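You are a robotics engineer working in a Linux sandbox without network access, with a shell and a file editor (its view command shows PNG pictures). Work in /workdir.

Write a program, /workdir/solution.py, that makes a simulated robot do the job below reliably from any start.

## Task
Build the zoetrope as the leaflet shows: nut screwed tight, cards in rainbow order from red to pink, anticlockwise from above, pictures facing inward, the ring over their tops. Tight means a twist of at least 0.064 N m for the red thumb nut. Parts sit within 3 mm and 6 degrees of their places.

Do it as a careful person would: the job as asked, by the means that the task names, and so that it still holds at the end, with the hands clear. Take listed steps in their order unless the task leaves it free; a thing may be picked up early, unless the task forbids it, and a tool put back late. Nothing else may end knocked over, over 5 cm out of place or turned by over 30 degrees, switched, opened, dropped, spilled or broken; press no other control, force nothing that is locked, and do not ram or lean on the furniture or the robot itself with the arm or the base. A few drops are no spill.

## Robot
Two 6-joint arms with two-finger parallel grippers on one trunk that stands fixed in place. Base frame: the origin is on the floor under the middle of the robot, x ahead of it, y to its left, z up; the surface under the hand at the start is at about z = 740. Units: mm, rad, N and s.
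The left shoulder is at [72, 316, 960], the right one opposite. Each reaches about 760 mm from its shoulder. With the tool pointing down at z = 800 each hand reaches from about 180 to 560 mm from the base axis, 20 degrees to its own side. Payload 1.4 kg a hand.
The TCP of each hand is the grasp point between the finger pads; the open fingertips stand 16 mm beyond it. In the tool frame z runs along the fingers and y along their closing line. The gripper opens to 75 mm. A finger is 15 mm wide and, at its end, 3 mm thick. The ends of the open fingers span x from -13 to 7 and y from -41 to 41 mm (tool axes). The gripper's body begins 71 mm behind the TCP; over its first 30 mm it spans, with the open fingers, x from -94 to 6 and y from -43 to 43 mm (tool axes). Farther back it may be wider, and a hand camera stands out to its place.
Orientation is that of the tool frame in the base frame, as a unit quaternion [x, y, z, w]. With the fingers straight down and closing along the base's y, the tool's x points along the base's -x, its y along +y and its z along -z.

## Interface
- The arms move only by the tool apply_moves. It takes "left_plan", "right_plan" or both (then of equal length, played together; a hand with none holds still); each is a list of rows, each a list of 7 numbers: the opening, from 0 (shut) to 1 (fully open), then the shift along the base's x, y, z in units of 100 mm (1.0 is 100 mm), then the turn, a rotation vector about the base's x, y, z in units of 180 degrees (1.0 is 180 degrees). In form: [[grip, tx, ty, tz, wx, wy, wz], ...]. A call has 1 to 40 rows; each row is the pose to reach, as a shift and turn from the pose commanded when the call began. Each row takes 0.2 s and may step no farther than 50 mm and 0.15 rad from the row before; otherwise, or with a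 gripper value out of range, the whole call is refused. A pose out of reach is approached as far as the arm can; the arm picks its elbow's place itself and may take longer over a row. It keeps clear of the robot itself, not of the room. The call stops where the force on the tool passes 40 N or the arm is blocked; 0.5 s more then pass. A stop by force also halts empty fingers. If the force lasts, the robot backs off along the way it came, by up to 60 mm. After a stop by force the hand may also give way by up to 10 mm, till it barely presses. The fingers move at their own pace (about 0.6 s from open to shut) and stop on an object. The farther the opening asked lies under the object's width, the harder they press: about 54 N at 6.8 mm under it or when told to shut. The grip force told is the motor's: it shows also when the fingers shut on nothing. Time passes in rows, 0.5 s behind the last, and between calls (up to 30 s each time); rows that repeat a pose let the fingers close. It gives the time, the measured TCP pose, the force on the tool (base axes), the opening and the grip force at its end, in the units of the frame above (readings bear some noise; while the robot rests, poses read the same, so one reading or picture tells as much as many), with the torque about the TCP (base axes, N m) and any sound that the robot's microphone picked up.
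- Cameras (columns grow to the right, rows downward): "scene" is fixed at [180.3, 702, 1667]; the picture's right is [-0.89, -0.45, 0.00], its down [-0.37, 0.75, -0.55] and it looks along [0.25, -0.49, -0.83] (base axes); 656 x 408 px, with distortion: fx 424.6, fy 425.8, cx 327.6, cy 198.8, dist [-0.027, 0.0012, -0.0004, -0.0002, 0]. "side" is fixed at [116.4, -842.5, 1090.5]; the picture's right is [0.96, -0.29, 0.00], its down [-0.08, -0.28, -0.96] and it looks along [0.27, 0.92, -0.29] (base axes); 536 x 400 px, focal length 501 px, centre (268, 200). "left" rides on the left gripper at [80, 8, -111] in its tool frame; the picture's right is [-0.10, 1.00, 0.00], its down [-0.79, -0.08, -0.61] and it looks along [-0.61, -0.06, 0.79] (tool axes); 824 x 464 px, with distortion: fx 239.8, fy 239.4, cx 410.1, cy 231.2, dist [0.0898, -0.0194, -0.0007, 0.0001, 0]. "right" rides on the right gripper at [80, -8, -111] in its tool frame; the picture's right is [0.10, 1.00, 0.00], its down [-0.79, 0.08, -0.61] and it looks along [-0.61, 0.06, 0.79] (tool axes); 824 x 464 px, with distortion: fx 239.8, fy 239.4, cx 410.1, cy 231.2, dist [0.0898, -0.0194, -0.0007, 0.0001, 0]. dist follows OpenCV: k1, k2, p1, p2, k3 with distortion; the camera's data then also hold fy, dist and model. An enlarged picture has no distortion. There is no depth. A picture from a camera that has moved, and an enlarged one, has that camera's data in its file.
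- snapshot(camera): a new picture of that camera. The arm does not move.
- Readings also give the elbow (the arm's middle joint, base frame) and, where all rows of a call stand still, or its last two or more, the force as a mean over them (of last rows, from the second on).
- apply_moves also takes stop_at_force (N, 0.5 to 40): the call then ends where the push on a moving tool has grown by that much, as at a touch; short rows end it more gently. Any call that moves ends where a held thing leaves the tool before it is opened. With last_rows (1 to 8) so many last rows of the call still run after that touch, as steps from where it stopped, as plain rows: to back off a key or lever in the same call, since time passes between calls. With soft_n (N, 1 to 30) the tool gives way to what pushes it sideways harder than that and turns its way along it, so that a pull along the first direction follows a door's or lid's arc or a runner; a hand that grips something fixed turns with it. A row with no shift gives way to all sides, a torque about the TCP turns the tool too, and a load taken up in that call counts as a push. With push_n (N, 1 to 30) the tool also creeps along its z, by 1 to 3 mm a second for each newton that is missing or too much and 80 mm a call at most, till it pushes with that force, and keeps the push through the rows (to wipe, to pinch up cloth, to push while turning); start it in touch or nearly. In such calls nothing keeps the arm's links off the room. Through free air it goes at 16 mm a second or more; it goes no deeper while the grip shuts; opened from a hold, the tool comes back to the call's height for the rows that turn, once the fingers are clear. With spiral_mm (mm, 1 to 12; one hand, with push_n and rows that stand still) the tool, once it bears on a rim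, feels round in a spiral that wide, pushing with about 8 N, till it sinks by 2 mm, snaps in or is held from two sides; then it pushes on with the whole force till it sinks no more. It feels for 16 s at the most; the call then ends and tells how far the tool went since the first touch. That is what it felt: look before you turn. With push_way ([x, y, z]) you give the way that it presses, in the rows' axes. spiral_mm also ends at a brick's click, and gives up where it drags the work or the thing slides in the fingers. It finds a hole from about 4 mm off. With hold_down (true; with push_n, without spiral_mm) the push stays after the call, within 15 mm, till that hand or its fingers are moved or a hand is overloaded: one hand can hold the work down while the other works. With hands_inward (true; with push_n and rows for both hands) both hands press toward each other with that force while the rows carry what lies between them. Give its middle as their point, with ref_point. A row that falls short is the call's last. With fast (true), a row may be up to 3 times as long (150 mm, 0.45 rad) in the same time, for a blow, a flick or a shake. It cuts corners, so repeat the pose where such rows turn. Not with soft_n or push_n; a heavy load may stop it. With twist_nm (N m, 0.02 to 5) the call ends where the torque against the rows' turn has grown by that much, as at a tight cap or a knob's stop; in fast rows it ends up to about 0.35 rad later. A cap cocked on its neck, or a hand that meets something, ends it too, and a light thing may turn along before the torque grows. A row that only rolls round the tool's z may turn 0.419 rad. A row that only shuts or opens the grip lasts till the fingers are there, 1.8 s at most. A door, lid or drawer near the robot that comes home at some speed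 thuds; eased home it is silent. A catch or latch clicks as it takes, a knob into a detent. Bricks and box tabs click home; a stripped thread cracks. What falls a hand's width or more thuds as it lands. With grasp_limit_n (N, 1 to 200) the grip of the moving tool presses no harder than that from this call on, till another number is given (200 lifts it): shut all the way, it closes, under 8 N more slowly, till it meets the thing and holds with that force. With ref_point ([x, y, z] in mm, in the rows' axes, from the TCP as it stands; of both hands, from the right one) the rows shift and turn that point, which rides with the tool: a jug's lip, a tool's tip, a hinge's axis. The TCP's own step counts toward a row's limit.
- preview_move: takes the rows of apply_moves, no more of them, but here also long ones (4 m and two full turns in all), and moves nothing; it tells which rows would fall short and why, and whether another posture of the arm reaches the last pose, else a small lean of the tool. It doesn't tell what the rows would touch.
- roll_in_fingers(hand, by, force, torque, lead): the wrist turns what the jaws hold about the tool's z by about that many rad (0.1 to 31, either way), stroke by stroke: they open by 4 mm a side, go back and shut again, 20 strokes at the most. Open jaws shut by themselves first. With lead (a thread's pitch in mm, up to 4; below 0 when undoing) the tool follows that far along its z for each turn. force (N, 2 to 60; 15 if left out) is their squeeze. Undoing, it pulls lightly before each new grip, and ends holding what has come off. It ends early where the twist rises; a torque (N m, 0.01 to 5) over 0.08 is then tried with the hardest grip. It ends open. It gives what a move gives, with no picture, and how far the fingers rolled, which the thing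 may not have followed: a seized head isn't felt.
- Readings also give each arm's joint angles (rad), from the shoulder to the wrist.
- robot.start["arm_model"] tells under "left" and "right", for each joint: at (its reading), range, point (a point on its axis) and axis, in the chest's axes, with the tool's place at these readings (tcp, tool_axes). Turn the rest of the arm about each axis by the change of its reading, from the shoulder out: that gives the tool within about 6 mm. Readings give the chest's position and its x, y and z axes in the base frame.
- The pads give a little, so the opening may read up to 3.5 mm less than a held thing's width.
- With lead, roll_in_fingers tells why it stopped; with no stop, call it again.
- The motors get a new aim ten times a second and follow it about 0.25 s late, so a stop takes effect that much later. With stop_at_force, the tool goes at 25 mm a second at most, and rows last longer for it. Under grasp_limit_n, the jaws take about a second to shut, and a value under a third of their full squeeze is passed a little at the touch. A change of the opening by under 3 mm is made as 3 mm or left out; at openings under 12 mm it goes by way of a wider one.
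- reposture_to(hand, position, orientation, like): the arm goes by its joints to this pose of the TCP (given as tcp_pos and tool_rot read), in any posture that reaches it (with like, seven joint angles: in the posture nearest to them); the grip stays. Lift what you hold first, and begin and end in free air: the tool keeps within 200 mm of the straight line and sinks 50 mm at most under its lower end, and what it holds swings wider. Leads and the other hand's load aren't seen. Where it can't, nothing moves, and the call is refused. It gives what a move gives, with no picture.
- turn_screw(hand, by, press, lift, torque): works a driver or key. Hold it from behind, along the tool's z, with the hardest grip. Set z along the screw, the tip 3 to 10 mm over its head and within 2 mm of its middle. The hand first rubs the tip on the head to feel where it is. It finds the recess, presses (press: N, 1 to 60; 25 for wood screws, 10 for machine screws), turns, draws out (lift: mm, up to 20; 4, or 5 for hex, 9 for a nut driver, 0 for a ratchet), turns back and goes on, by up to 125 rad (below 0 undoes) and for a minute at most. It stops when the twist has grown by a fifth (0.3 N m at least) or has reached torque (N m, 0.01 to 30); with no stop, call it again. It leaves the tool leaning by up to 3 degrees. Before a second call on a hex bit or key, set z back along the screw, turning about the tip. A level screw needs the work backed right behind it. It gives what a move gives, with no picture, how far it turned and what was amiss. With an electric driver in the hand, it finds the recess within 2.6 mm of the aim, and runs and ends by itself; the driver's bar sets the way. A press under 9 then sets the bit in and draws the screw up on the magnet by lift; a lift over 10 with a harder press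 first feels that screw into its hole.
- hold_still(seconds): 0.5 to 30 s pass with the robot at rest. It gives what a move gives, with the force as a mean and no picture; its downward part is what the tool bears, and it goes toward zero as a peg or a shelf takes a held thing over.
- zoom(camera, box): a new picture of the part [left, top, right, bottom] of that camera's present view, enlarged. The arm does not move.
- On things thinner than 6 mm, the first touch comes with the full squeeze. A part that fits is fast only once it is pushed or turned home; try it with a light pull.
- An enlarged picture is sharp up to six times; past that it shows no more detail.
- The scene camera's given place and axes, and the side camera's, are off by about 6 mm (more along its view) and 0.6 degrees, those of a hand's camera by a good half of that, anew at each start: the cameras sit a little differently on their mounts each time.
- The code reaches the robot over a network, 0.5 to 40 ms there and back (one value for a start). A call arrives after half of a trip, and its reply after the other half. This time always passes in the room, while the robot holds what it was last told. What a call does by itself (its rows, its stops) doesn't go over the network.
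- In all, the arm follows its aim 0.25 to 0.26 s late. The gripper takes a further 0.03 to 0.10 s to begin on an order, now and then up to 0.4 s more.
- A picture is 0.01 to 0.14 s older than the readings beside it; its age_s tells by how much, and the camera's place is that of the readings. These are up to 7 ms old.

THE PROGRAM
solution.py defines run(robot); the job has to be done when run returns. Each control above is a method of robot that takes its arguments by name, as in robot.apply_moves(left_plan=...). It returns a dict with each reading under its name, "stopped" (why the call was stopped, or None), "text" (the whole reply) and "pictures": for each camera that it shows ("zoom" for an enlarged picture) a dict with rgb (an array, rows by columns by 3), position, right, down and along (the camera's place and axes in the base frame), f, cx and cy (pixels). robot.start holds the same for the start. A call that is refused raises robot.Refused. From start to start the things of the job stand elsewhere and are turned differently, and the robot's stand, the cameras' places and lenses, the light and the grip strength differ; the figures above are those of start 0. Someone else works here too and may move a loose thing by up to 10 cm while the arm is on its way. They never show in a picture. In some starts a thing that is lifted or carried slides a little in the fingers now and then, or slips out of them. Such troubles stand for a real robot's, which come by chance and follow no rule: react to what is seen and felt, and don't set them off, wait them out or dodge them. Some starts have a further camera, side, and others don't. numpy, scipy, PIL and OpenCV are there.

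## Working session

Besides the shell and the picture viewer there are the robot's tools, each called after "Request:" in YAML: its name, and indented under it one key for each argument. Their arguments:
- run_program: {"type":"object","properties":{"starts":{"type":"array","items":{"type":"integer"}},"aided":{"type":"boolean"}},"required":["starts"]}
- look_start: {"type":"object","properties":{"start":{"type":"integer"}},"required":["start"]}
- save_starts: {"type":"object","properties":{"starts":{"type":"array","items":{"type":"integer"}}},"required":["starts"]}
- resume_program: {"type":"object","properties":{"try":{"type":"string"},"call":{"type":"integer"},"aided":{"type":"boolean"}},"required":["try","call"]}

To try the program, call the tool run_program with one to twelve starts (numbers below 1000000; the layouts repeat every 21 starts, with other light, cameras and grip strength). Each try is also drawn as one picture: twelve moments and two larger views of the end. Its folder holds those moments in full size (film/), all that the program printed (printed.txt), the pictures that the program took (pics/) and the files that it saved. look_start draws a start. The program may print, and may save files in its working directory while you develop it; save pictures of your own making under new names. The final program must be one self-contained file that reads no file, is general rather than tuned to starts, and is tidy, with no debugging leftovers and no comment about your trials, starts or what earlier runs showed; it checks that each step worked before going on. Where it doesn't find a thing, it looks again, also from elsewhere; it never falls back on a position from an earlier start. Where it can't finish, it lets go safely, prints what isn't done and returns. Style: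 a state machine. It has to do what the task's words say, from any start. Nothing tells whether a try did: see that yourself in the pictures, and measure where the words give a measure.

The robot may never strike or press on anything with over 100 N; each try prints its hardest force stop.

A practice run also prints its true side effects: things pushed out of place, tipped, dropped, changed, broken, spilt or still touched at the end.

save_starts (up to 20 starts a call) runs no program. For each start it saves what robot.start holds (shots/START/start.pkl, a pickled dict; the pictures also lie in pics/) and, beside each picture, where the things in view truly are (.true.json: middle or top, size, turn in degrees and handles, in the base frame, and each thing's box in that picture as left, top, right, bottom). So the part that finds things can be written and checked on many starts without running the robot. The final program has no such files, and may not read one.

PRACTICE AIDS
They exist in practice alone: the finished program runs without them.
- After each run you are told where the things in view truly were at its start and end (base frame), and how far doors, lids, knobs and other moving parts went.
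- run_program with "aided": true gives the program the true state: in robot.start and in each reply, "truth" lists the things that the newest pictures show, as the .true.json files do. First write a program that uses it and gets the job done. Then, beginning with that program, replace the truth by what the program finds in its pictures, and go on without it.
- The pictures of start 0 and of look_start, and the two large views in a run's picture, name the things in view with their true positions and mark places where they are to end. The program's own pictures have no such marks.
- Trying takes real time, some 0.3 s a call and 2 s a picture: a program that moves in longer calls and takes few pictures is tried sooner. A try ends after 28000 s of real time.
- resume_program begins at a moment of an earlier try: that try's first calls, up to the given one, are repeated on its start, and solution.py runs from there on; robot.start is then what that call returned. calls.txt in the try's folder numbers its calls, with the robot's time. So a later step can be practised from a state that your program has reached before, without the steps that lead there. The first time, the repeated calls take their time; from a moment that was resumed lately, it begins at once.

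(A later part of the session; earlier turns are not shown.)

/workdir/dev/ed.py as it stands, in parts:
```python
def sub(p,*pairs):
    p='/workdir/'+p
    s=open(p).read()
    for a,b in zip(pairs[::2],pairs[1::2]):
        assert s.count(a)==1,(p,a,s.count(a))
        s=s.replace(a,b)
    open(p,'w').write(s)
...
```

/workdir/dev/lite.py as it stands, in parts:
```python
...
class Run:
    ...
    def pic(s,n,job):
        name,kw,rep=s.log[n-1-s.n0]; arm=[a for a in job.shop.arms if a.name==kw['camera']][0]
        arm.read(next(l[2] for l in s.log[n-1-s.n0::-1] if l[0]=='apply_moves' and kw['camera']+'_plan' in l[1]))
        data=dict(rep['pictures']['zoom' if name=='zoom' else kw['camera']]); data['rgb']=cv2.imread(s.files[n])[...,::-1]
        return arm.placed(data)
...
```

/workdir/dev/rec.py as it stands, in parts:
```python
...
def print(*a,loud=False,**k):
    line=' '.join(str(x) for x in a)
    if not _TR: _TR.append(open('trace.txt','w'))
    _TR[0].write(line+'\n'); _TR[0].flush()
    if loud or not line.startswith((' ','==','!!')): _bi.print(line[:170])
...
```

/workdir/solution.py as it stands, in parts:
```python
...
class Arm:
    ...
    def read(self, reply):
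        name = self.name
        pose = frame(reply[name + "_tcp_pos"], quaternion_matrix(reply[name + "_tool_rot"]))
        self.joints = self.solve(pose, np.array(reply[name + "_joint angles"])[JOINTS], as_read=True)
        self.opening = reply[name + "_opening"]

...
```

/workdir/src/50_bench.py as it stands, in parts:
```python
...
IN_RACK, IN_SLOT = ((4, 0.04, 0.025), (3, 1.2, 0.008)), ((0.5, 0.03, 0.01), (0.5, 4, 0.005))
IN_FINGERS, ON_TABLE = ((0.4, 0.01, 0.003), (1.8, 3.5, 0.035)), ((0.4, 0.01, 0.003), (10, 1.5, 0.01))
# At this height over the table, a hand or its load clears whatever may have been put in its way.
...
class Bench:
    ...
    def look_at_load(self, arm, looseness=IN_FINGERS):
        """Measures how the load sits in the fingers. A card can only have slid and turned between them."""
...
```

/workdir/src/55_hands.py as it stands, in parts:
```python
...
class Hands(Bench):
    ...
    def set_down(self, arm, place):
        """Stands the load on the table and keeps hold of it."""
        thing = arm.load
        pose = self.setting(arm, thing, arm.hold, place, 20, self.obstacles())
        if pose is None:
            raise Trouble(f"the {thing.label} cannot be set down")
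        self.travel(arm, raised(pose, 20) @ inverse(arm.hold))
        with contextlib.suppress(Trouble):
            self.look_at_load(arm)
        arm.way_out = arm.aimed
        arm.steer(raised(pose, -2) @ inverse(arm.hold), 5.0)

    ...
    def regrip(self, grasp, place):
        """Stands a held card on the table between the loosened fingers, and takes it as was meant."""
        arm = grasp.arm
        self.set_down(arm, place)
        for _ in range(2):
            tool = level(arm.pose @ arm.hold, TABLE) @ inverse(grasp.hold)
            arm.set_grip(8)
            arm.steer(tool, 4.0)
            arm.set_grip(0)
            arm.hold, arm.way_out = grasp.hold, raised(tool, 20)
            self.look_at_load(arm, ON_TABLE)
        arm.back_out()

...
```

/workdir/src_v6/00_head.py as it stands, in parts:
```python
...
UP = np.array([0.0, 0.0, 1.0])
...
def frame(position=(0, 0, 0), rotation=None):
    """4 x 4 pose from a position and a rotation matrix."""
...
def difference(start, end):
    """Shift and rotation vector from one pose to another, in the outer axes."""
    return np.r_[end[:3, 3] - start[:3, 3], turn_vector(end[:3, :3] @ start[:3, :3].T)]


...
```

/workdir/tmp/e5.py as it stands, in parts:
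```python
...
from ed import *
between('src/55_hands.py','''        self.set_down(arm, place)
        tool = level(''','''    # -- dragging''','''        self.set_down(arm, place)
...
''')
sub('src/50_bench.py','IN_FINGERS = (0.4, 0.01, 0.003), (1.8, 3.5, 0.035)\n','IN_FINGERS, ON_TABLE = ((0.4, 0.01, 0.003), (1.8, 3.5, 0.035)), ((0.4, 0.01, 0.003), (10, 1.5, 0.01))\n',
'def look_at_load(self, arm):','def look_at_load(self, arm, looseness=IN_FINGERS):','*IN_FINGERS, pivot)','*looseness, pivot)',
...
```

```bash
cd /workdir && cat src/58_workshop.py; cat tmp/h10.py
```

```text
# ---------------------------------------------------------------- the stack, and bringing parts to it

# Heights over the table at which the parts come to rest on the spindle, in the order of their mounting.
SPINDLE_SEATS = (40.0, 52.0, 92.0, 104.5)
TURNTABLE_SEAT, UPPER_COLLAR_SEAT, NUT_SEAT = SPINDLE_SEATS[1:]
CARD_TOP = TURNTABLE_SEAT + DISC_TOP - SLOT_DEPTH + CARD_SIZE[2]
RING_SEAT = 128.7
MOUNTING_TILTS = {"collar": (0, 10, 20, 30), "turntable": (20, 30), "nut": (0,), "ring": (0, 10)}
CARD_TILTS, PULLING_LEANS, HAULING_LEANS = (0, 12, 24), (0, 3), range(0, 40, 4)
DRUM = lathe((72, 70), (72, CARD_TOP))
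# How far from its place a rack may be left.
RACK_LEEWAY = 36
CARD_ORDER = ("blue", "teal", "green", "yellow", "purple", "pink", "red", "orange")
CARD_DIP = 8 * DEG
# How far from its base an arm can mount a part, and draw a card, at best.
MOUNTING_REACH, CARD_REACH = {"collar": 650, "turntable": 650, "nut": 445, "ring": 535}, 585
# How far from an arm's base the stack may stand for it to put the cards in.
SERVING_REACH = 470


def card_tool(mouth, hold, along, across, height, dip):
    """The tool pose that has a card's corner on the camera's side at a place in a slot, and lowest by `dip`."""
    corner = math.copysign(CARD_SIZE[0] / 2, hold[0, 0])
    place = (corner - math.copysign(1, corner) * along, across, height)
    return mouth @ frame(place, turn((0, math.copysign(dip, corner), 0))) @ frame((-corner, 0, 0)) @ inverse(hold)


class Workshop(Hands):
    """Knows what has been built, and gets each further part into a hand that can mount it."""

    site, first_slot = None, 0

    def part(self, name):
        return self.named(name)[0]

    @property
    def stack(self):
        return self.part("stand").group if self.room is not None else []

    @property
    def anchor(self):
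        """The part of the stack that is best seen."""
        if not self.waiting_cards():
            return self.part("nut")
        return self.part("turntable" if self.part("turntable") in self.stack else "stand")

    def axis(self, height):
        """The point of the spindle at a height over the table."""
        return carry(self.part("stand").pose, height * UP)

    def loose(self, *names):
        """The parts of these kinds that are still to be mounted: one in hand first, then the nearest."""
        return sorted((thing for thing in self.things if thing.name in names and thing not in self.stack),
                      key=lambda thing: (not self.holder(thing), apart(thing.place, self.axis(0))))

    def waiting_cards(self):
        return sorted(self.loose("card"), key=lambda card: CARD_ORDER.index(card.colour))

    def look_at_stack(self, arm):
        self.confirm(arm, self.anchor)

    # -- the round parts

    def choose_site(self):
        """A place for the stand that both arms reach and that few things are near."""
        left, right = self.arms
        racks = np.vstack([rack.surface + (left.base - rack.place) * max(0, 1 - reach / left.distance(rack.place))
                           for rack in self.named("rack") for reach in (510, 999)])
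        parts = self.loose(*MOUNTING_TILTS)

        def cost(place):
            room = np.linalg.norm(racks[:, :2] - place[:2], axis=1).min()
            gaps = [apart(place, thing.place) - thing.kind.outer for thing in parts]
            return (3 * max(0, left.distance(place) - 420) + 50 * max(0, left.distance(place) - MOUNTING_REACH["nut"] + 10)
                    + 2 * max(0, right.distance(place) - 500) + 10 * max(0, 105 - room) + max(0, 150 - room)
                    + sum(60 * (gap < 80) + 25 * (gap < 120) for gap in gaps) + 0.2 * left.distance(place))

        self.site = min((place for place in self.places(70, 2) if 370 < place[0] < 530 and -40 < place[1] < 220), key=cost)

    def outlook(self, thing):
        """Obstacles round a part at the time when it is mounted, those apart from the stack, and the stack's place."""
        stand, beside = self.part("stand"), self.obstacles([thing, *self.stack])
        middle = self.site if self.off_site() else stand.place
        shapes = [stand.kind.surface]
        if thing.name != "turntable" and not (len(self.stack) == 1 and thing is self.loose("collar")[0]):
            shapes.append(KINDS["turntable"].surface + TURNTABLE_SEAT * UP)
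        if thing.name == "ring":
            shapes.append(DRUM)
        return np.vstack([beside, np.vstack(shapes) + middle]), beside, middle

    def off_site(self):
        """Whether the stand is away from its site and can still be carried there."""
        return len(self.stack) <= 2 and (self.site is None or apart(self.part("stand").place, self.site) > 12)

    def mounting(self, thing, pose):
        """A grasp that mounts a part which lies at a pose, or None."""
        around, beside, middle = self.outlook(thing)
        if self.elbow_room(thing, pose[:3, 3], around) < 10:
            return None
        seat, lift = (RING_SEAT, 29) if thing.name == "ring" else (UPPER_COLLAR_SEAT, 36)
        arms = [arm for arm in self.nearest_arms(pose[:3, 3]) if arm.distance(middle) < MOUNTING_REACH[thing.name]]
        grasps = self.distinct_grasps(arms, thing, pose, MOUNTING_TILTS[thing.name], around)
        return self.reaching(grasps, middle + seat * UP, lift, beside)

    def prepare(self, thing):
        """Brings a part to where it can be taken for mounting, and returns the grasp for that."""
        for _ in range(5):
            grasp = self.mounting(thing, thing.resting)
            if grasp:
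                return grasp
            self.bring(thing)
        raise Trouble(f"the {thing.label} cannot be made ready")

    def fetch(self, thing):
        """Gets a part into a hand for mounting, and returns that arm."""
        self.set_aside(thing)
        if not self.holder(thing):
            self.pick(self.prepare(thing))
        return self.holder(thing)

    def takings(self, thing, pose):
        """All ways to take a part that lies at a pose."""
        return self.distinct_grasps(self.nearest_arms(pose[:3, 3]), thing, pose, ALL_TILTS, self.obstacles(thing.group))

    def free_places(self, thing, obstacles):
        """Places where a part can lie, the nearest first."""
        return sorted((place for place in self.places(max(CARD_SIZE[2] if thing.colour else thing.kind.outer, 30) + 5)
                       if self.elbow_room(thing, place, obstacles) > 25), key=lambda place: apart(place, thing.place))

    def bring(self, thing):
        """Carries a part to a place from which it can be mounted, else nearer to one."""
        grasps, around = list(self.takings(thing, thing.resting)), self.obstacles([thing])
        if not grasps:
            return self.draw_near(thing)
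        places = [place for place in self.free_places(thing, np.vstack([around, self.outlook(thing)[0]]))
                  if apart(place, thing.place) > 15]

        def suits(place):
            outward = (place - self.nearest_arms(place)[0].base) * (0.03, 0.03, 0)
            return self.mounting(thing, frame(place + outward)) and self.mounting(thing, frame(place))

        def remoteness(place):
            return max(arm.distance(place) for arm in self.arms)

        halfway = sorted((place for place in places if remoteness(place) < remoteness(thing.place) - 30), key=remoteness)
        for place in itertools.chain(filter(suits, places), halfway):
            grasp = self.reaching(grasps, place, 20, around)
            if grasp:
                self.pick(grasp)
                return self.put(grasp.arm, place)
        raise Trouble(f"there is no better place for the {thing.label}")

    def draw_near(self, thing):
        """Drags a part by the shortest way to where a hand can take it."""
        arm, around = self.nearest_arms(thing.place)[0], self.obstacles([thing])
        for length, aside in itertools.product(range(30, 150, 15) if thing.name in DRAG_EDGES else (), (0, 20, -20, 40, -40)):
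            shift = turn((0, 0, arm.bearing(thing.place) + aside * DEG)) @ (-length, 0, 0)
            hook = self.hook(arm, thing, shift, around)
            if hook is not None and any(self.takings(thing, shifted(thing.resting, 0.7 * shift))):
                return self.drag(arm, thing, hook, shift)
        raise Trouble(f"the {thing.label} is out of reach")

    def room_for_load(self, arm, *holds):
        """The nearest free place at which a hand can set its load down with each of these holds."""
        around = self.obstacles()
        for place in self.free_places(arm.load, around):
            if all(self.setting(arm, arm.load, hold, place, 20, around) is not None for hold in holds):
                return place
        raise Trouble(f"there is no room to set the {arm.load.label} down")

    def set_aside(self, keep=None):
        """Sets down whatever a hand holds but `keep`."""
        for arm in self.arms:
            if arm.load and arm.load is not keep:
                self.put(arm, self.room_for_load(arm, arm.hold))

    # -- the cards

    def slot_of(self, card):
        """The mouth of the slot that a card belongs in, in the turntable's frame."""
        return slot_pose(self.first_slot + list(RAINBOW).index(card.colour))

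    def mouth(self, card, spin=0.0):
        """The same in the room, with the turntable turned on by an angle."""
        return self.part("turntable").pose @ upright(0, 0, 0, spin) @ self.slot_of(card)

    def card_grasps(self, card):
        """The ways to draw a card out of its slot, the upright ones first."""
        return sorted(self.grasps(self.nearest_arms(card.place)[0], card, level(card.pose), CARD_TILTS,
                                  self.obstacles([card]), (0,) if card in self.stack else PULLING_LEANS),
                      key=lambda grasp: grasp.lean)

    def serving(self, grasps, spin=0.0):
        """The first of the grasps that brings its card into its slot, or None."""
        beside = self.obstacles(self.stack)
        for grasp in grasps:
            mouth = self.mouth(grasp.thing, spin)
            poses = [card_tool(mouth, grasp.hold, 2.5, across, 20, CARD_DIP) for across in (-25, 0)]
            home = card_tool(mouth, grasp.hold, 0, 0, -SLOT_DEPTH, 0)
            if self.workable(grasp.arm, poses + [home, home @ frame(-20 * UP)], 14, beside):
                return grasp
        return None

    def served_in_a_row(self, choices, spin):
        """How many of the next cards, each with its choice of grasps, go in with the turntable turned by an angle."""
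        return len(list(itertools.takewhile(lambda grasps: self.serving(grasps, spin), choices)))

    # -- racks that are too far

    def rack_goals(self, arm, rack, home):
        """Poses in which a rack's cards can be drawn and from which it can be pushed home, the nearest first."""
        cards = [card for card in self.waiting_cards() if card in rack.group]
        now, later = self.obstacles(rack.group), np.vstack([self.obstacles([rack] + self.named("card")), DRUM + self.axis(0)])
        toward = np.sign(carry(inverse(home), arm.base)[1])
        outward = (rack.place - arm.base) * (8, 8, 0) / arm.distance(rack.place)
        options = itertools.product(range(-40, 41, 10), range(-24, 200, 6), (0, 7, -7, 14, -14, 21, -21))
        for along, across, yaw in sorted(options, key=lambda o: o[0] ** 2 / 50 + abs(o[1]) + abs(o[2])):
            goal = home @ upright(0, 0, 0, yaw * DEG) @ frame((along, toward * across, 0))
            poses = [shifted(goal, outward) @ inverse(rack.pose) @ card.pose for card in cards]
            if (all(arm.distance(pose[:3, 3]) < CARD_REACH for pose in poses)
                    and all(self.gap(rack.kind.solids, blend(rack.pose, goal, share), now) > 8
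                            for share in np.linspace(1, 0.2, 5))
                    and all(any(self.grasps(arm, card, pose, CARD_TILTS, now if card is cards[0] else later,
                                            PULLING_LEANS[-1:])) for card, pose in zip(cards, poses))
                    and (math.hypot(along, across) < RACK_LEEWAY - 3
                         or self.push_tilt(arm, goal, home[:3, 3], later) is not None)):
                yield goal

    def draw_rack(self, rack, home):
        """Hauls a rack by the card that has to lean least, to where all its cards can be drawn. Tells whether it could."""
        arm, around = self.nearest_arms(rack.place)[0], self.obstacles(rack.group)
        handles = sorted((grasp for card in rack.group[1:]
                          for grasp in self.grasps(arm, card, card.pose, CARD_TILTS, around, HAULING_LEANS)),
                         key=lambda grasp: grasp.lean + apart(grasp.thing.place, rack.place) / 1000)
        for goal in self.rack_goals(arm, rack, home) if handles else ():
            for grasp in handles:
                if self.can_haul(grasp, goal, around):
                    self.haul(grasp, goal)
                    self.confirm(arm, rack)
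                    return True
        return False

    def make_room(self, rack):
        """Hauls the stack away from a rack, by the turntable's hub."""
        stand, turntable, arm = self.part("stand"), self.part("turntable"), self.nearest_arms(rack.place)[0]
        around = self.obstacles([thing for thing in self.stack if not thing.colour])
        grasps = list(self.grasps(arm, turntable, turntable.resting, (0, 10), around))
        places = [place for place in self.places(70, 2) if arm.distance(place) < SERVING_REACH
                  and apart(place, stand.place) < 120 and apart(place, rack.place) > apart(stand.place, rack.place) + 15
                  and all(self.elbow_room(turntable, place + share * (stand.place - place), around) > 50 - 60 * share
                          for share in (0, 0.3, 0.6))]
        for place, grasp in itertools.product(sorted(places, key=lambda place: -apart(place, rack.place)), grasps):
            goal = upright(*place, heading(stand.pose[:3, 0]))
            if self.can_haul(grasp, goal, around):
                self.haul(grasp, goal)
                return self.look_at_stack(arm)
        raise Trouble("a rack cannot be brought within reach")
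import sys; sys.path.insert(0,'/workdir/dev')
from lite import *
R=Run('044_start53'); R.st=Run('042_start53').st
for n in (567,591):
    job=R.job(n); arm=job.shop.arms[0]; p=R.pic(n,job); job.shop.close_up=lambda *a:p; h=arm.hold.copy()
    for k in range(2):
        try: job.shop.look_at_load(arm,ON_TABLE if k==0 else IN_FINGERS); print(n,difference(h@frame(71*UP),arm.hold@frame(71*UP))*[1,1,1,57,57,57])
        except Trouble as t: print(n,t)
```

```bash
cd /workdir && cat > tmp/h10.py <<'E'
import sys; sys.path.insert(0,'/workdir/dev')
from lite import *
R=Run('044_start53'); R.st=Run('042_start53').st
for n in (567,591):
  for loose in (IN_FINGERS, ((0.4,0.01,0.003),(8,3,0.03)), ((0.4,0.01,0.003),(5,3.5,0.05)), ((0.4,0.01,0.003),(4,4,0.07))):
    job=R.job(n); arm=job.shop.arms[0]; p=R.pic(n,job); job.shop.close_up=lambda *a:p; h=arm.hold.copy()
    try: job.shop.look_at_load(arm,loose); print(n,loose[1],difference(h@frame(71*UP),arm.hold@frame(71*UP))*[1,1,1,57,57,57])
    except Trouble as t: print(n,loose[1],t)
E
python3 tmp/h10.py; cat src/30_chart.py | sed -n 100,213p
```

```text
567 (1.8, 3.5, 0.035) the pink card does not sit well in the fingers
567 (8, 3, 0.03) the pink card does not sit well in the fingers
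567 (5, 3.5, 0.05) [-11.36   0.56   0.75   0.13  -5.38   0.08]
567 (4, 4, 0.07) the pink card does not sit well in the fingers
591 (1.8, 3.5, 0.035) [-8.03  0.68 -0.5   0.18 -5.3   0.07]
591 (8, 3, 0.03) [-8.35  0.66 -0.02  0.18 -5.17  0.07]
591 (5, 3.5, 0.05) [-8.28  0.67 -0.12  0.19 -5.23  0.07]
591 (4, 4, 0.07) [-8.23  0.67 -0.18  0.18 -5.25  0.07]

# ---------------------------------------------------------------- telling the cards apart

# The cards in rainbow order, with their tones against white.
RAINBOW = {"red": (1.1, 0.13), "orange": (0.64, 1.07), "yellow": (0.21, 1.3), "green": (-0.59, 0.68),
           "teal": (-0.87, 0.0), "blue": (-0.3, -0.55), "purple": (0.5, -0.75), "pink": (0.5, -0.2)}
WHITE = np.array([-0.1, -0.22])
FACE = box_corners(np.arange(-15, 16, 3), (0,), np.arange(21, 80, 2))


def read_face(card, pictures, things):
    """A card's tone, and a number that is above zero if its picture faces its y."""
    readings, weights = [np.zeros(3)], [1e-9]
    for picture in pictures:
        colours, shown = picture.screened_by(things, card).colours(carry(card.pose, FACE))
        if shown.mean() > 0.9:
            eye = carry(inverse(card.pose), picture.pose[:3, 3]) - FACE.mean(0)
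            tones = (colours[shown] @ TO_TONE - picture.arm.table_tone)[:, :2] - WHITE
            strength = np.linalg.norm(tones, axis=1)
            pictured = np.median(strength) < 0.55 * np.percentile(strength, 96)
            side = np.sign(eye[1]) * (1 if pictured else -1)
            readings.append(np.r_[tones[strength >= np.percentile(strength, 93)].mean(0), side])
            weights.append((1e5 * abs(eye[1]) / np.linalg.norm(eye) ** 3) ** 3)
    reading = np.average(readings, 0, weights)
    return reading[:2], reading[2]


def name_cards(cards, pictures, things):
    """Gives each card its colour and turns its frame to its picture."""
    tones, sides = zip(*(read_face(card, pictures, things) for card in cards))
    misses = np.linalg.norm(np.array(tones)[:, None] - np.array(list(RAINBOW.values())), axis=-1)
    for index, choice in zip(*linear_sum_assignment(misses ** 2)):
        card, colour = cards[index], list(RAINBOW)[choice]
        if misses[index, choice] > 0.6 * np.linalg.norm(RAINBOW[colour]) or abs(sides[index]) < 0.3:
            raise Trouble(f"the {colour} card is not clearly seen")
        card.colour, card.label = colour, colour + " card"
        card.pose = card.pose @ upright(0, 0, 0, 0 if sides[index] > 0 else math.pi)


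def card_change(colour):
    """How the colour changes from a card to the pale things behind it."""
    change = np.linalg.solve(TO_TONE.T, np.r_[np.array([0.1, 0.15]) - RAINBOW[colour], 0])
    return 1.2 * change / np.linalg.norm(change)


# ---------------------------------------------------------------- a card seen edge on

# What it counts against a choice of corners that one is left out or is not the first one met; their noise.
LEFT_OUT, NOT_FIRST, CORNER_NOISE = 9.0, 3.0, 0.07 * DEG


def colour_steps(picture, pixels, change, least, width):
    """The sharp changes of colour in a strip along pixels half a pixel apart: first the strong ones, in their order."""
    across = (pixels[-1] - pixels[0])[::-1] * (1, -1) / math.dist(pixels[-1], pixels[0])
    strip = picture.sample(pixels[:, None] + np.outer(range(-width, width + 1, 2), across))
    profiles = np.log((strip[:, :-2] + strip[:, 1:-1] + strip[:, 2:]) / 3 + 25)
    sharp = (profiles[10:-6] - profiles[6:-10]) / 2 - (profiles[16:] - profiles[:-16]) / 8
    strength = np.sqrt(np.clip(sharp @ change, 0, None) * np.linalg.norm(sharp, axis=-1)).max(1)
    distances = np.abs(np.arange(len(strength))[:, None] - np.arange(len(strength)))
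    tops = np.flatnonzero((strength >= (strength * (distances < 8)).max(1)) & (strength > max(least, 0.2 * strength.max())))
    strong = (0.99 if change is LIGHTER else 0.25) * strength.max()
    weights = [np.clip(strength - 0.6 * strength[top], 0, None) * (distances[top] < 4)
               for top in sorted(tops, key=lambda top: strength[top] < strong)[:4]]
    return [weight @ pixels[8:-8] / weight.sum() for weight in weights]


def card_corners(picture, in_camera, change):
    """Sightings of where the narrow side of a card may begin, may bend into the top, and where the top may end."""
    side, half, top = math.copysign(1, inverse(in_camera)[0, 3]), CARD_SIZE[0] / 2, CARD_SIZE[2]
    runs = [([(half, 50), (half, 0), (half, -34)], change, 0.018, 4),
            ([(half, top - 22), (half, top), (half - 14, top)], LIGHTER, 0.007, 2),
            ([(16 - half, top), (-half, top), (-18 - half, top)], change, 0.018, 6)]
    for run, *edge in runs:
        points = np.array([(side * x, 0, z) for x, z in run])
        start, corner, end = picture.pixels(carry(in_camera, points))
        pixels = np.vstack([np.linspace(a, b, max(12, int(2 * math.dist(a, b))), endpoint=False)
                            for a, b in ((start, corner), (corner, end))])
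        targets = colour_steps(picture, pixels, *edge) if picture.shows(carry(in_camera, points[1:2]), None)[0] else []
        yield [Sighting(picture, points[1:2], target[None], (end - start)[None] / math.dist(start, end))
               for target in targets]


def card_step(picture, pose, change, covariance):
    """The card's small motion in its plane, by the likeliest choice of corners."""
    in_camera, noise = inverse(picture.pose) @ pose, (CORNER_NOISE * picture.focal[0]) ** 2 * np.eye(3)
    options = [[(0.0, np.zeros(6), LEFT_OUT)]
               + [(*sighting.linearised(in_camera), NOT_FIRST * (rank > 0)) for rank, sighting in enumerate(sightings)]
               for sightings in card_corners(picture, in_camera, change)]

    def judged(choice):
        misses, jacobian, costs = (np.vstack(part) for part in zip(*choice))
        pulls = np.linalg.solve(jacobian @ covariance @ jacobian.T + noise, misses)
        return costs.sum() + 10 * math.log(1 + (misses * pulls).sum() / 9), -covariance @ jacobian.T @ pulls[:, 0]

    return min(map(judged, itertools.product(*options)), key=lambda verdict: verdict[0])[1]


def fit_card(picture, card, guesses, across, within, pivot):
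    """The best fit of a card by its long edges and its corners.

    `across` is the spread of its shift across its plane and of its lean and turn, `within`
    that of its shift along its width and height and of its turn in its plane.
    """
    change, spread = card_change(card.colour), (1e-3, across[0], 1e-3, across[1], 1e-5, across[2])
    in_plane, best = np.linalg.inv(firmness((within[0], 1e-3, within[1], 1e-5, within[2], 1e-5), pivot)), None
    for guess in guesses:
        pose = Fit(picture, guess, card_outlines(change), spread, 5, 0.005, pivot=pivot).pose
        pose = pose @ nudge(card_step(picture, pose, change, in_plane))
        fit = Fit(picture, pose, card_outlines(change), spread, 2, 0.005, pivot=pivot)
        if best is None or fit.share > best.share + 0.15:
            best = fit
        if best.share > 0.75:
            break
    return best
```

```bash
cd /workdir && python3 - <<'E'
import sys; sys.path.insert(0,'dev')
from ed import *
sub('src/50_bench.py', "IN_FINGERS, ON_TABLE = ((0.4, 0.01, 0.003), (1.8, 3.5, 0.035)), ((0.4, 0.01, 0.003), (10, 1.5, 0.01))",
 "IN_FINGERS, REGRIPPED = ((0.4, 0.01, 0.003), (1.8, 3.5, 0.035)), ((0.4, 0.01, 0.003), (5, 3.5, 0.05))")
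sub('src/55_hands.py', """            self.look_at_load(arm, ON_TABLE)
""", """            with contextlib.suppress(Trouble):
                self.look_at_load(arm, REGRIPPED)
""")
E
grep -n "ON_TABLE\|REGRIPPED" src/*.py; cat dev/main.py; cat dev/build.py; python3 dev/build.py dev/main.py; python3 -c "import ast;ast.parse(open('solution.py').read())"; python3 -m pyflakes solution.py 2>&1 | head
```

```text
src/50_bench.py:14:IN_FINGERS, REGRIPPED = ((0.4, 0.01, 0.003), (1.8, 3.5, 0.035)), ((0.4, 0.01, 0.003), (5, 3.5, 0.05))
src/55_hands.py:221:                self.look_at_load(arm, REGRIPPED)

# ---- development driver
import time as _time, sys as _sys
STOP_AT=None; EXPERIMENT=None
def _instrument(robot):
    fi=Fit.__init__
    def fit(s,picture,guess,outlines,spread,reach,*a,**k):
        fi(s,picture,guess,outlines,spread,reach,*a,**k)
        who=_sys._getframe(1).f_code.co_name
        if who=='fit_card': return
        if who in('fit_slots',): return print('   [%d] fit slots share %.2f at'%(robot.n,s.share),s.pose[:3,3],'yaw %.1f'%(heading(s.pose[:3,0])/DEG))
        print('   [%d] fit %s %s step'%(robot.n,who,getattr(outlines,'__qualname__','').split('_')[0]),s.step[:3],s.step[3:]/DEG,'share %.2f'%s.share,'at',s.pose[:3,3])
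    Fit.__init__=fit
    fc=fit_card
    def card(picture,c,guesses,*a):
        r=fc(picture,c,guesses,*a); pose,share,guess=r.pose,r.share,guesses[0]; d=difference(np.eye(4),inverse(guess@frame(a[2]))@pose@frame(a[2]))
        print('   [%d] fit %s %s step'%(robot.n,_sys._getframe(1).f_code.co_name,c.colour),d[:3],d[3:]/DEG,'share %.2f'%share)
        return r
    globals()['fit_card']=card
    def d(x):
        if isinstance(x,(bool,np.bool_,str)): return str(x)
        if isinstance(x,Thing): return x.label
        if isinstance(x,Arm): return x.name
        if isinstance(x,Grasp): return '%s %s tilt%.0f lean%.0f'%(x.arm.name,x.thing.label,math.acos(min(1,-x.hold[2,2]))/DEG,x.lean/DEG)
        if isinstance(x,np.ndarray) and x.shape==(4,4): return 'tilt%.0f'%(math.acos(min(1,-x[2,2]))/DEG) if x[2,2]<0 else 'pose'
        return str(np.round(x,2)) if x is not None and np.size(x)<7 else str(x) if x is None else ''
    def trace(cls,name,head=True):
        f=getattr(cls,name)
        def g(s,*a,**k):
            if head: print(' [%d t=%.0f] %s('%(robot.n,robot.t,name)+', '.join(d(x) for x in a)+')')
            r=f(s,*a,**k)
            arm=getattr(s,'arm',None)
            if isinstance(r,(bool,np.bool_,float)) or name in('touch_down','ring_miss','card_corners','hover'):
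                print('  [%d] %s ->'%(robot.n,name),d(r if not isinstance(r,np.ndarray) else r.ravel()),'lag',difference(arm.aimed,arm.pose)[:3] if arm else '')
            return r
        setattr(cls,name,g)
    for n in('regrip','pick','put','drag','find_again','bring','haul','push'): trace(Workshop,n)
    for n in('hover','aim_card','spin_by'): trace(Job,n)
    for n in('lift_card','let_down','take_in','nut_height','stroke','enter_slot','ring_miss','thread_holds','touch_down','card_corners'): trace(Job,n,False)
    def state(name):
        f=getattr(Job,name)
        def g(s):
            t=_time.process_time()
            try: r=f(s)
            except Trouble:
                print('!! TROUBLE at call',robot.n); raise
            s.state=r; checkpoint(robot,s,'next: %s (cpu %.0f)'%(r,_time.process_time()-t))
            if name=='survey':
                for x in s.shop.things: print('   ',x.label,x.place)
            return 'done' if r==STOP_AT else r
        setattr(Job,name,g)
    for n in 'survey recover find_part check_part place_stand mount_collar mount_turntable start_nut reach_nut tighten_nut take_card regrip_card seat_card insert_card spin_turntable haul_rack return_rack fit_ring lift_ring'.split(): state(n)
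def run(robot):
    robot=Recorder(robot,CHECKPOINT[0] if CHECKPOINT else 0)
    _instrument(robot)
    job=thaw(CHECKPOINT[1],robot) if CHECKPOINT else Job(robot)
    try:
        job.run()
        if EXPERIMENT: EXPERIMENT(job,robot)
    except Exception:
        import traceback
        tb=traceback.format_exc(); print(' '+tb); _bi.print('CRASH', ' | '.join(l.strip() for l in tb.split('\n')[-5:] if l.strip(' ~^'))[:300])
    finally: robot.dump()
"""build.py script.py [checkpoint file] -> solution.py"""
import sys,glob,base64,zlib,os,re
os.chdir('/workdir')
s='\n\n'.join(open(f).read() for f in sorted(glob.glob('src/*.py')))+open('dev/rec.py').read()
if len(sys.argv)>2 and sys.argv[2]!='-':
    n=int(re.findall(r'ck_(\d+)',sys.argv[2])[0])
    s+='CHECKPOINT=(%d,_zl.decompress(_b64.b64decode(%r)))\n'%(n,base64.b64encode(zlib.compress(open(sys.argv[2],'rb').read())))
s+=(open('dev/main.py').read() if '/y' in sys.argv[1] else '')+open(sys.argv[1]).read()
if len(sys.argv)>3: s+='STOP_AT=%r\n'%sys.argv[3]
compile(s,'solution.py','exec'); open('solution.py','w').write(s); print(len(s.split('\n')),'lines')
2826 lines
python3.13: No module named pyflakes
```

Request:
run_program:
  starts: [74,34,39,30,31]

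```text
start 74: the program ran to its end; ended at 1053 s after 772 calls; force stops 0; side effects: none; picture: runs/045_start74/film.png
truly, at the start (base frame, mm): spindle stand middle [472.0, 174.0, 797.0], turned -88.0 degrees; brass collar middle [530.0, 41.0, 746.0], turned 34.0 degrees; brass collar middle [585.0, 222.0, 746.0], turned -10.0 degrees; slotted turntable middle [709.0, 27.0, 760.0], turned -10.0 degrees; red picture card middle [460.0, 295.0, 788.0], turned 92.0 degrees; orange picture card middle [699.0, 243.0, 788.0], turned 111.0 degrees; yellow picture card middle [454.0, 427.0, 788.0], turned 92.0 degrees; green picture card middle [651.0, 366.0, 788.0], turned 111.0 degrees; teal picture card middle [722.0, 181.0, 788.0], turned 111.0 degrees; blue picture card middle [451.0, 493.0, 788.0], turned 92.0 degrees; purple picture card middle [675.0, 305.0, 788.0], turned 111.0 degrees; pink picture card middle [457.0, 361.0, 788.0], turned 92.0 degrees; black rim ring middle [510.0, -320.0, 748.0], turned -170.0 degrees; red thumb nut middle [743.0, -104.0, 747.0], turned 170.0 degrees; card rack middle [457.0, 394.0, 749.0], turned -88.0 degrees; card rack middle [688.0, 274.0, 749.0], turned -69.0 degrees
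truly, at the end (base frame, mm): spindle stand middle [456.0, 151.0, 797.0], turned -98.0 degrees; brass collar middle [455.0, 151.0, 786.0], turned 39.0 degrees; brass collar middle [456.0, 151.0, 838.0], turned 79.0 degrees; slotted turntable middle [455.0, 150.0, 812.0], turned 73.0 degrees; red picture card middle [515.0, 183.0, 838.0], turned 118.0 degrees; orange picture card middle [475.0, 214.0, 838.0], turned 163.0 degrees; yellow picture card middle [423.0, 210.0, 838.0], turned -152.0 degrees; green picture card middle [390.0, 170.0, 838.0], turned -107.0 degrees; teal picture card middle [396.0, 118.0, 838.0], turned -62.0 degrees; blue picture card middle [436.0, 85.0, 838.0], turned -17.0 degrees; purple picture card middle [487.0, 90.0, 838.0], turned 28.0 degrees; pink picture card middle [520.0, 131.0, 838.0], turned 73.0 degrees; black rim ring middle [457.0, 149.0, 877.0], turned 160.0 degrees; red thumb nut middle [456.0, 151.0, 852.0], turned 162.0 degrees; card rack middle [456.0, 394.0, 749.0], turned -88.0 degrees
The zoetrope is built.

start 34: the program ran to its end; ended at 821 s after 600 calls; force stops 0; side effects: none; picture: runs/045_start34/film.png
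truly, at the start (base frame, mm): spindle stand middle [593.0, 76.0, 797.0], turned 111.0 degrees; brass collar middle [366.0, 165.0, 746.0], turned 66.0 degrees; brass collar middle [466.0, 46.0, 746.0], turned -96.0 degrees; slotted turntable middle [544.0, -148.0, 760.0], turned -75.0 degrees; red picture card middle [451.0, 218.0, 788.0], turned 86.0 degrees; orange picture card middle [557.0, 361.0, 788.0], turned 78.0 degrees; yellow picture card middle [461.0, 350.0, 788.0], turned 86.0 degrees; green picture card middle [585.0, 490.0, 788.0], turned 78.0 degrees; teal picture card middle [543.0, 296.0, 788.0], turned 78.0 degrees; blue picture card middle [467.0, 416.0, 788.0], turned 86.0 degrees; purple picture card middle [571.0, 425.0, 788.0], turned 78.0 degrees; pink picture card middle [456.0, 284.0, 788.0], turned 86.0 degrees; black rim ring middle [572.0, -348.0, 748.0], turned 84.0 degrees; red thumb nut middle [395.0, 284.0, 747.0], turned -91.0 degrees; card rack middle [460.0, 317.0, 749.0], turned -94.0 degrees; card rack middle [566.0, 393.0, 749.0], turned -102.0 degrees
truly, at the end (base frame, mm): spindle stand middle [414.0, 45.0, 797.0], turned 78.0 degrees; brass collar middle [414.0, 45.0, 838.0], turned 40.0 degrees; brass collar middle [415.0, 46.0, 786.0], turned -98.0 degrees; slotted turntable middle [415.0, 45.0, 812.0], turned -23.0 degrees; red picture card middle [442.0, 108.0, 838.0], turned 157.0 degrees; orange picture card middle [390.0, 108.0, 838.0], turned -158.0 degrees; yellow picture card middle [353.0, 72.0, 838.0], turned -113.0 degrees; green picture card middle [352.0, 20.0, 838.0], turned -68.0 degrees; teal picture card middle [388.0, -17.0, 838.0], turned -23.0 degrees; blue picture card middle [440.0, -18.0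, 838.0], turned 22.0 degrees; purple picture card middle [477.0, 18.0, 838.0], turned 67.0 degrees; pink picture card middle [477.0, 70.0, 838.0], turned 112.0 degrees; black rim ring middle [415.0, 46.0, 877.0], turned 155.0 degrees; red thumb nut middle [414.0, 45.0, 852.0], turned 176.0 degrees; card rack middle [461.0, 317.0, 749.0], turned -95.0 degrees; card rack middle [566.0, 392.0, 749.0], turned -102.0 degrees
The zoetrope is built.

start 39: the program ran to its end; ended at 962 s after 788 calls; force stops 0; side effects: none; picture: runs/045_start39/film.png
truly, at the start (base frame, mm): spindle stand middle [677.0, 281.0, 797.0], turned 172.0 degrees; brass collar middle [528.0, 110.0, 746.0], turned -109.0 degrees; brass collar middle [403.0, 158.0, 746.0], turned 50.0 degrees; slotted turntable middle [668.0, 12.0, 760.0], turned -76.0 degrees; red picture card middle [417.0, 328.0, 788.0], turned 72.0 degrees; orange picture card middle [558.0, 403.0, 788.0], turned 88.0 degrees; yellow picture card middle [457.0, 454.0, 788.0], turned 72.0 degrees; green picture card middle [562.0, 535.0, 788.0], turned 88.0 degrees; teal picture card middle [556.0, 337.0, 788.0], turned 88.0 degrees; blue picture card middle [477.0, 517.0, 788.0], turned 72.0 degrees; purple picture card middle [560.0, 469.0, 788.0], turned 88.0 degrees; pink picture card middle [437.0, 391.0, 788.0], turned 72.0 degrees; black rim ring middle [548.0, -216.0, 748.0], turned -55.0 degrees; red thumb nut middle [474.0, -38.0, 747.0], turned -82.0 degrees; card rack middle [448.0, 422.0, 749.0], turned -108.0 degrees; card rack middle [560.0, 436.0, 749.0], turned -92.0 degrees
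truly, at the end (base frame, mm): spindle stand middle [409.0, 41.0, 797.0], turned 103.0 degrees; brass collar middle [409.0, 41.0, 838.0], turned -84.0 degrees; brass collar middle [409.0, 41.0, 786.0], turned 3.0 degrees; slotted turntable middle [409.0, 41.0, 812.0], turned 13.0 degrees; red picture card middle [343.0, 26.0, 838.0], turned -77.0 degrees; orange picture card middle [374.0, -16.0, 838.0], turned -32.0 degrees; yellow picture card middle [425.0, -25.0, 838.0], turned 13.0 degrees; green picture card middle [467.0, 5.0, 838.0], turned 58.0 degrees; teal picture card middle [476.0, 56.0, 838.0], turned 103.0 degrees; blue picture card middle [446.0, 99.0, 838.0], turned 148.0 degrees; purple picture card middle [394.0, 108.0, 838.0], turned -167.0 degrees; pink picture card middle [352.0, 77.0, 838.0], turned -122.0 degrees; black rim ring middle [410.0, 42.0, 877.0], turned -2.0 degrees; red thumb nut middle [409.0, 41.0, 852.0], turned 54.0 degrees; card rack middle [448.0, 422.0, 749.0], turned -108.0 degrees; card rack middle [562.0, 436.0, 749.0], turned -92.0 degrees
The zoetrope is built.

start 30: the program ran to its end; ended at 961 s after 787 calls; force stops 0; side effects: none; picture: runs/045_start30/film.png
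truly, at the start (base frame, mm): spindle stand middle [465.0, 68.0, 797.0], turned -94.0 degrees; brass collar middle [363.0, 47.0, 746.0], turned -36.0 degrees; brass collar middle [537.0, -49.0, 746.0], turned -118.0 degrees; slotted turntable middle [546.0, -172.0, 760.0], turned -104.0 degrees; red picture card middle [403.0, 228.0, 788.0], turned 89.0 degrees; orange picture card middle [578.0, 303.0, 788.0], turned 114.0 degrees; yellow picture card middle [406.0, 360.0, 788.0], turned 89.0 degrees; green picture card middle [525.0, 424.0, 788.0], turned 114.0 degrees; teal picture card middle [605.0, 243.0, 788.0], turned 114.0 degrees; blue picture card middle [407.0, 426.0, 788.0], turned 89.0 degrees; purple picture card middle [552.0, 364.0, 788.0], turned 114.0 degrees; pink picture card middle [404.0, 294.0, 788.0], turned 89.0 degrees; black rim ring middle [470.0, -358.0, 748.0], turned -93.0 degrees; red thumb nut middle [363.0, -156.0, 747.0], turned -171.0 degrees; card rack middle [407.0, 327.0, 749.0], turned -91.0 degrees; card rack middle [567.0, 334.0, 749.0], turned -66.0 degrees
truly, at the end (base frame, mm): spindle stand middle [347.0, 45.0, 797.0], turned -129.0 degrees; brass collar middle [348.0, 45.0, 786.0], turned -71.0 degrees; brass collar middle [347.0, 45.0, 838.0], turned -75.0 degrees; slotted turntable middle [347.0, 45.0, 812.0], turned -38.0 degrees; red picture card middle [401.0, 4.0, 838.0], turned 52.0 degrees; orange picture card middle [517.0, 3.0, 741.0], turned -82.0 degrees; yellow picture card middle [389.0, 99.0, 838.0], turned 142.0 degrees; green picture card middle [338.0, 112.0, 838.0], turned -173.0 degrees; teal picture card middle [294.0, 86.0, 838.0], turned -128.0 degrees; blue picture card middle [280.0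, 37.0, 838.0], turned -83.0 degrees; purple picture card middle [305.0, -9.0, 838.0], turned -38.0 degrees; pink picture card middle [356.0, -22.0, 838.0], turned 7.0 degrees; black rim ring middle [347.0, 46.0, 877.0], turned -55.0 degrees; red thumb nut middle [347.0, 45.0, 852.0], turned -16.0 degrees; card rack middle [406.0, 327.0, 749.0], turned -91.0 degrees; card rack middle [555.0, 333.0, 749.0], turned -68.0 degrees
check_part: the orange card is not on its seat
The zoetrope is built.

start 31: the program ran to its end; ended at 1027 s after 848 calls; force stops 0; side effects: none; picture: runs/045_start31/film.png
truly, at the start (base frame, mm): spindle stand middle [520.0, 128.0, 797.0], turned 21.0 degrees; brass collar middle [599.0, -22.0, 746.0], turned -78.0 degrees; brass collar middle [655.0, -5.0, 746.0], turned 172.0 degrees; slotted turntable middle [459.0, -118.0, 760.0], turned -92.0 degrees; red picture card middle [371.0, 245.0, 788.0], turned 86.0 degrees; orange picture card middle [567.0, 339.0, 788.0], turned 87.0 degrees; yellow picture card middle [382.0, 376.0, 788.0], turned 86.0 degrees; green picture card middle [573.0, 471.0, 788.0], turned 87.0 degrees; teal picture card middle [565.0, 273.0, 788.0], turned 87.0 degrees; blue picture card middle [387.0, 442.0, 788.0], turned 86.0 degrees; purple picture card middle [570.0, 405.0, 788.0], turned 87.0 degrees; pink picture card middle [377.0, 311.0, 788.0], turned 86.0 degrees; black rim ring middle [481.0, -353.0, 748.0], turned -174.0 degrees; red thumb nut middle [474.0, 0.0, 747.0], turned -106.0 degrees; card rack middle [381.0, 343.0, 749.0], turned -94.0 degrees; card rack middle [570.0, 372.0, 749.0], turned -93.0 degrees
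truly, at the end (base frame, mm): spindle stand middle [371.0, 65.0, 797.0], turned -20.0 degrees; brass collar middle [371.0, 65.0, 786.0], turned -82.0 degrees; brass collar middle [370.0, 66.0, 838.0], turned 170.0 degrees; slotted turntable middle [370.0, 66.0, 812.0], turned -91.0 degrees; red picture card middle [419.0, 113.0, 838.0], turned 134.0 degrees; orange picture card middle [371.0, 134.0, 838.0], turned 179.0 degrees; yellow picture card middle [323.0, 114.0, 838.0], turned -136.0 degrees; green picture card middle [302.0, 66.0, 838.0], turned -91.0 degrees; teal picture card middle [322.0, 18.0, 838.0], turned -46.0 degrees; blue picture card middle [369.0, -2.0, 838.0], turned -1.0 degrees; purple picture card middle [417.0, 17.0, 838.0], turned 44.0 degrees; pink picture card middle [438.0, 65.0, 838.0], turned 89.0 degrees; black rim ring middle [371.0, 66.0, 877.0], turned -154.0 degrees; red thumb nut middle [371.0, 65.0, 852.0], turned -157.0 degrees; card rack middle [381.0, 343.0, 749.0], turned -94.0 degrees; card rack middle [566.0, 372.0, 749.0], turned -93.0 degrees
haul_rack: the rack is still too far
fit_ring: the right arm was stopped: stopped in row 9 (right hand): the held thing left the tool; the commanded pose is now the measured one
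The zoetrope is built.
```

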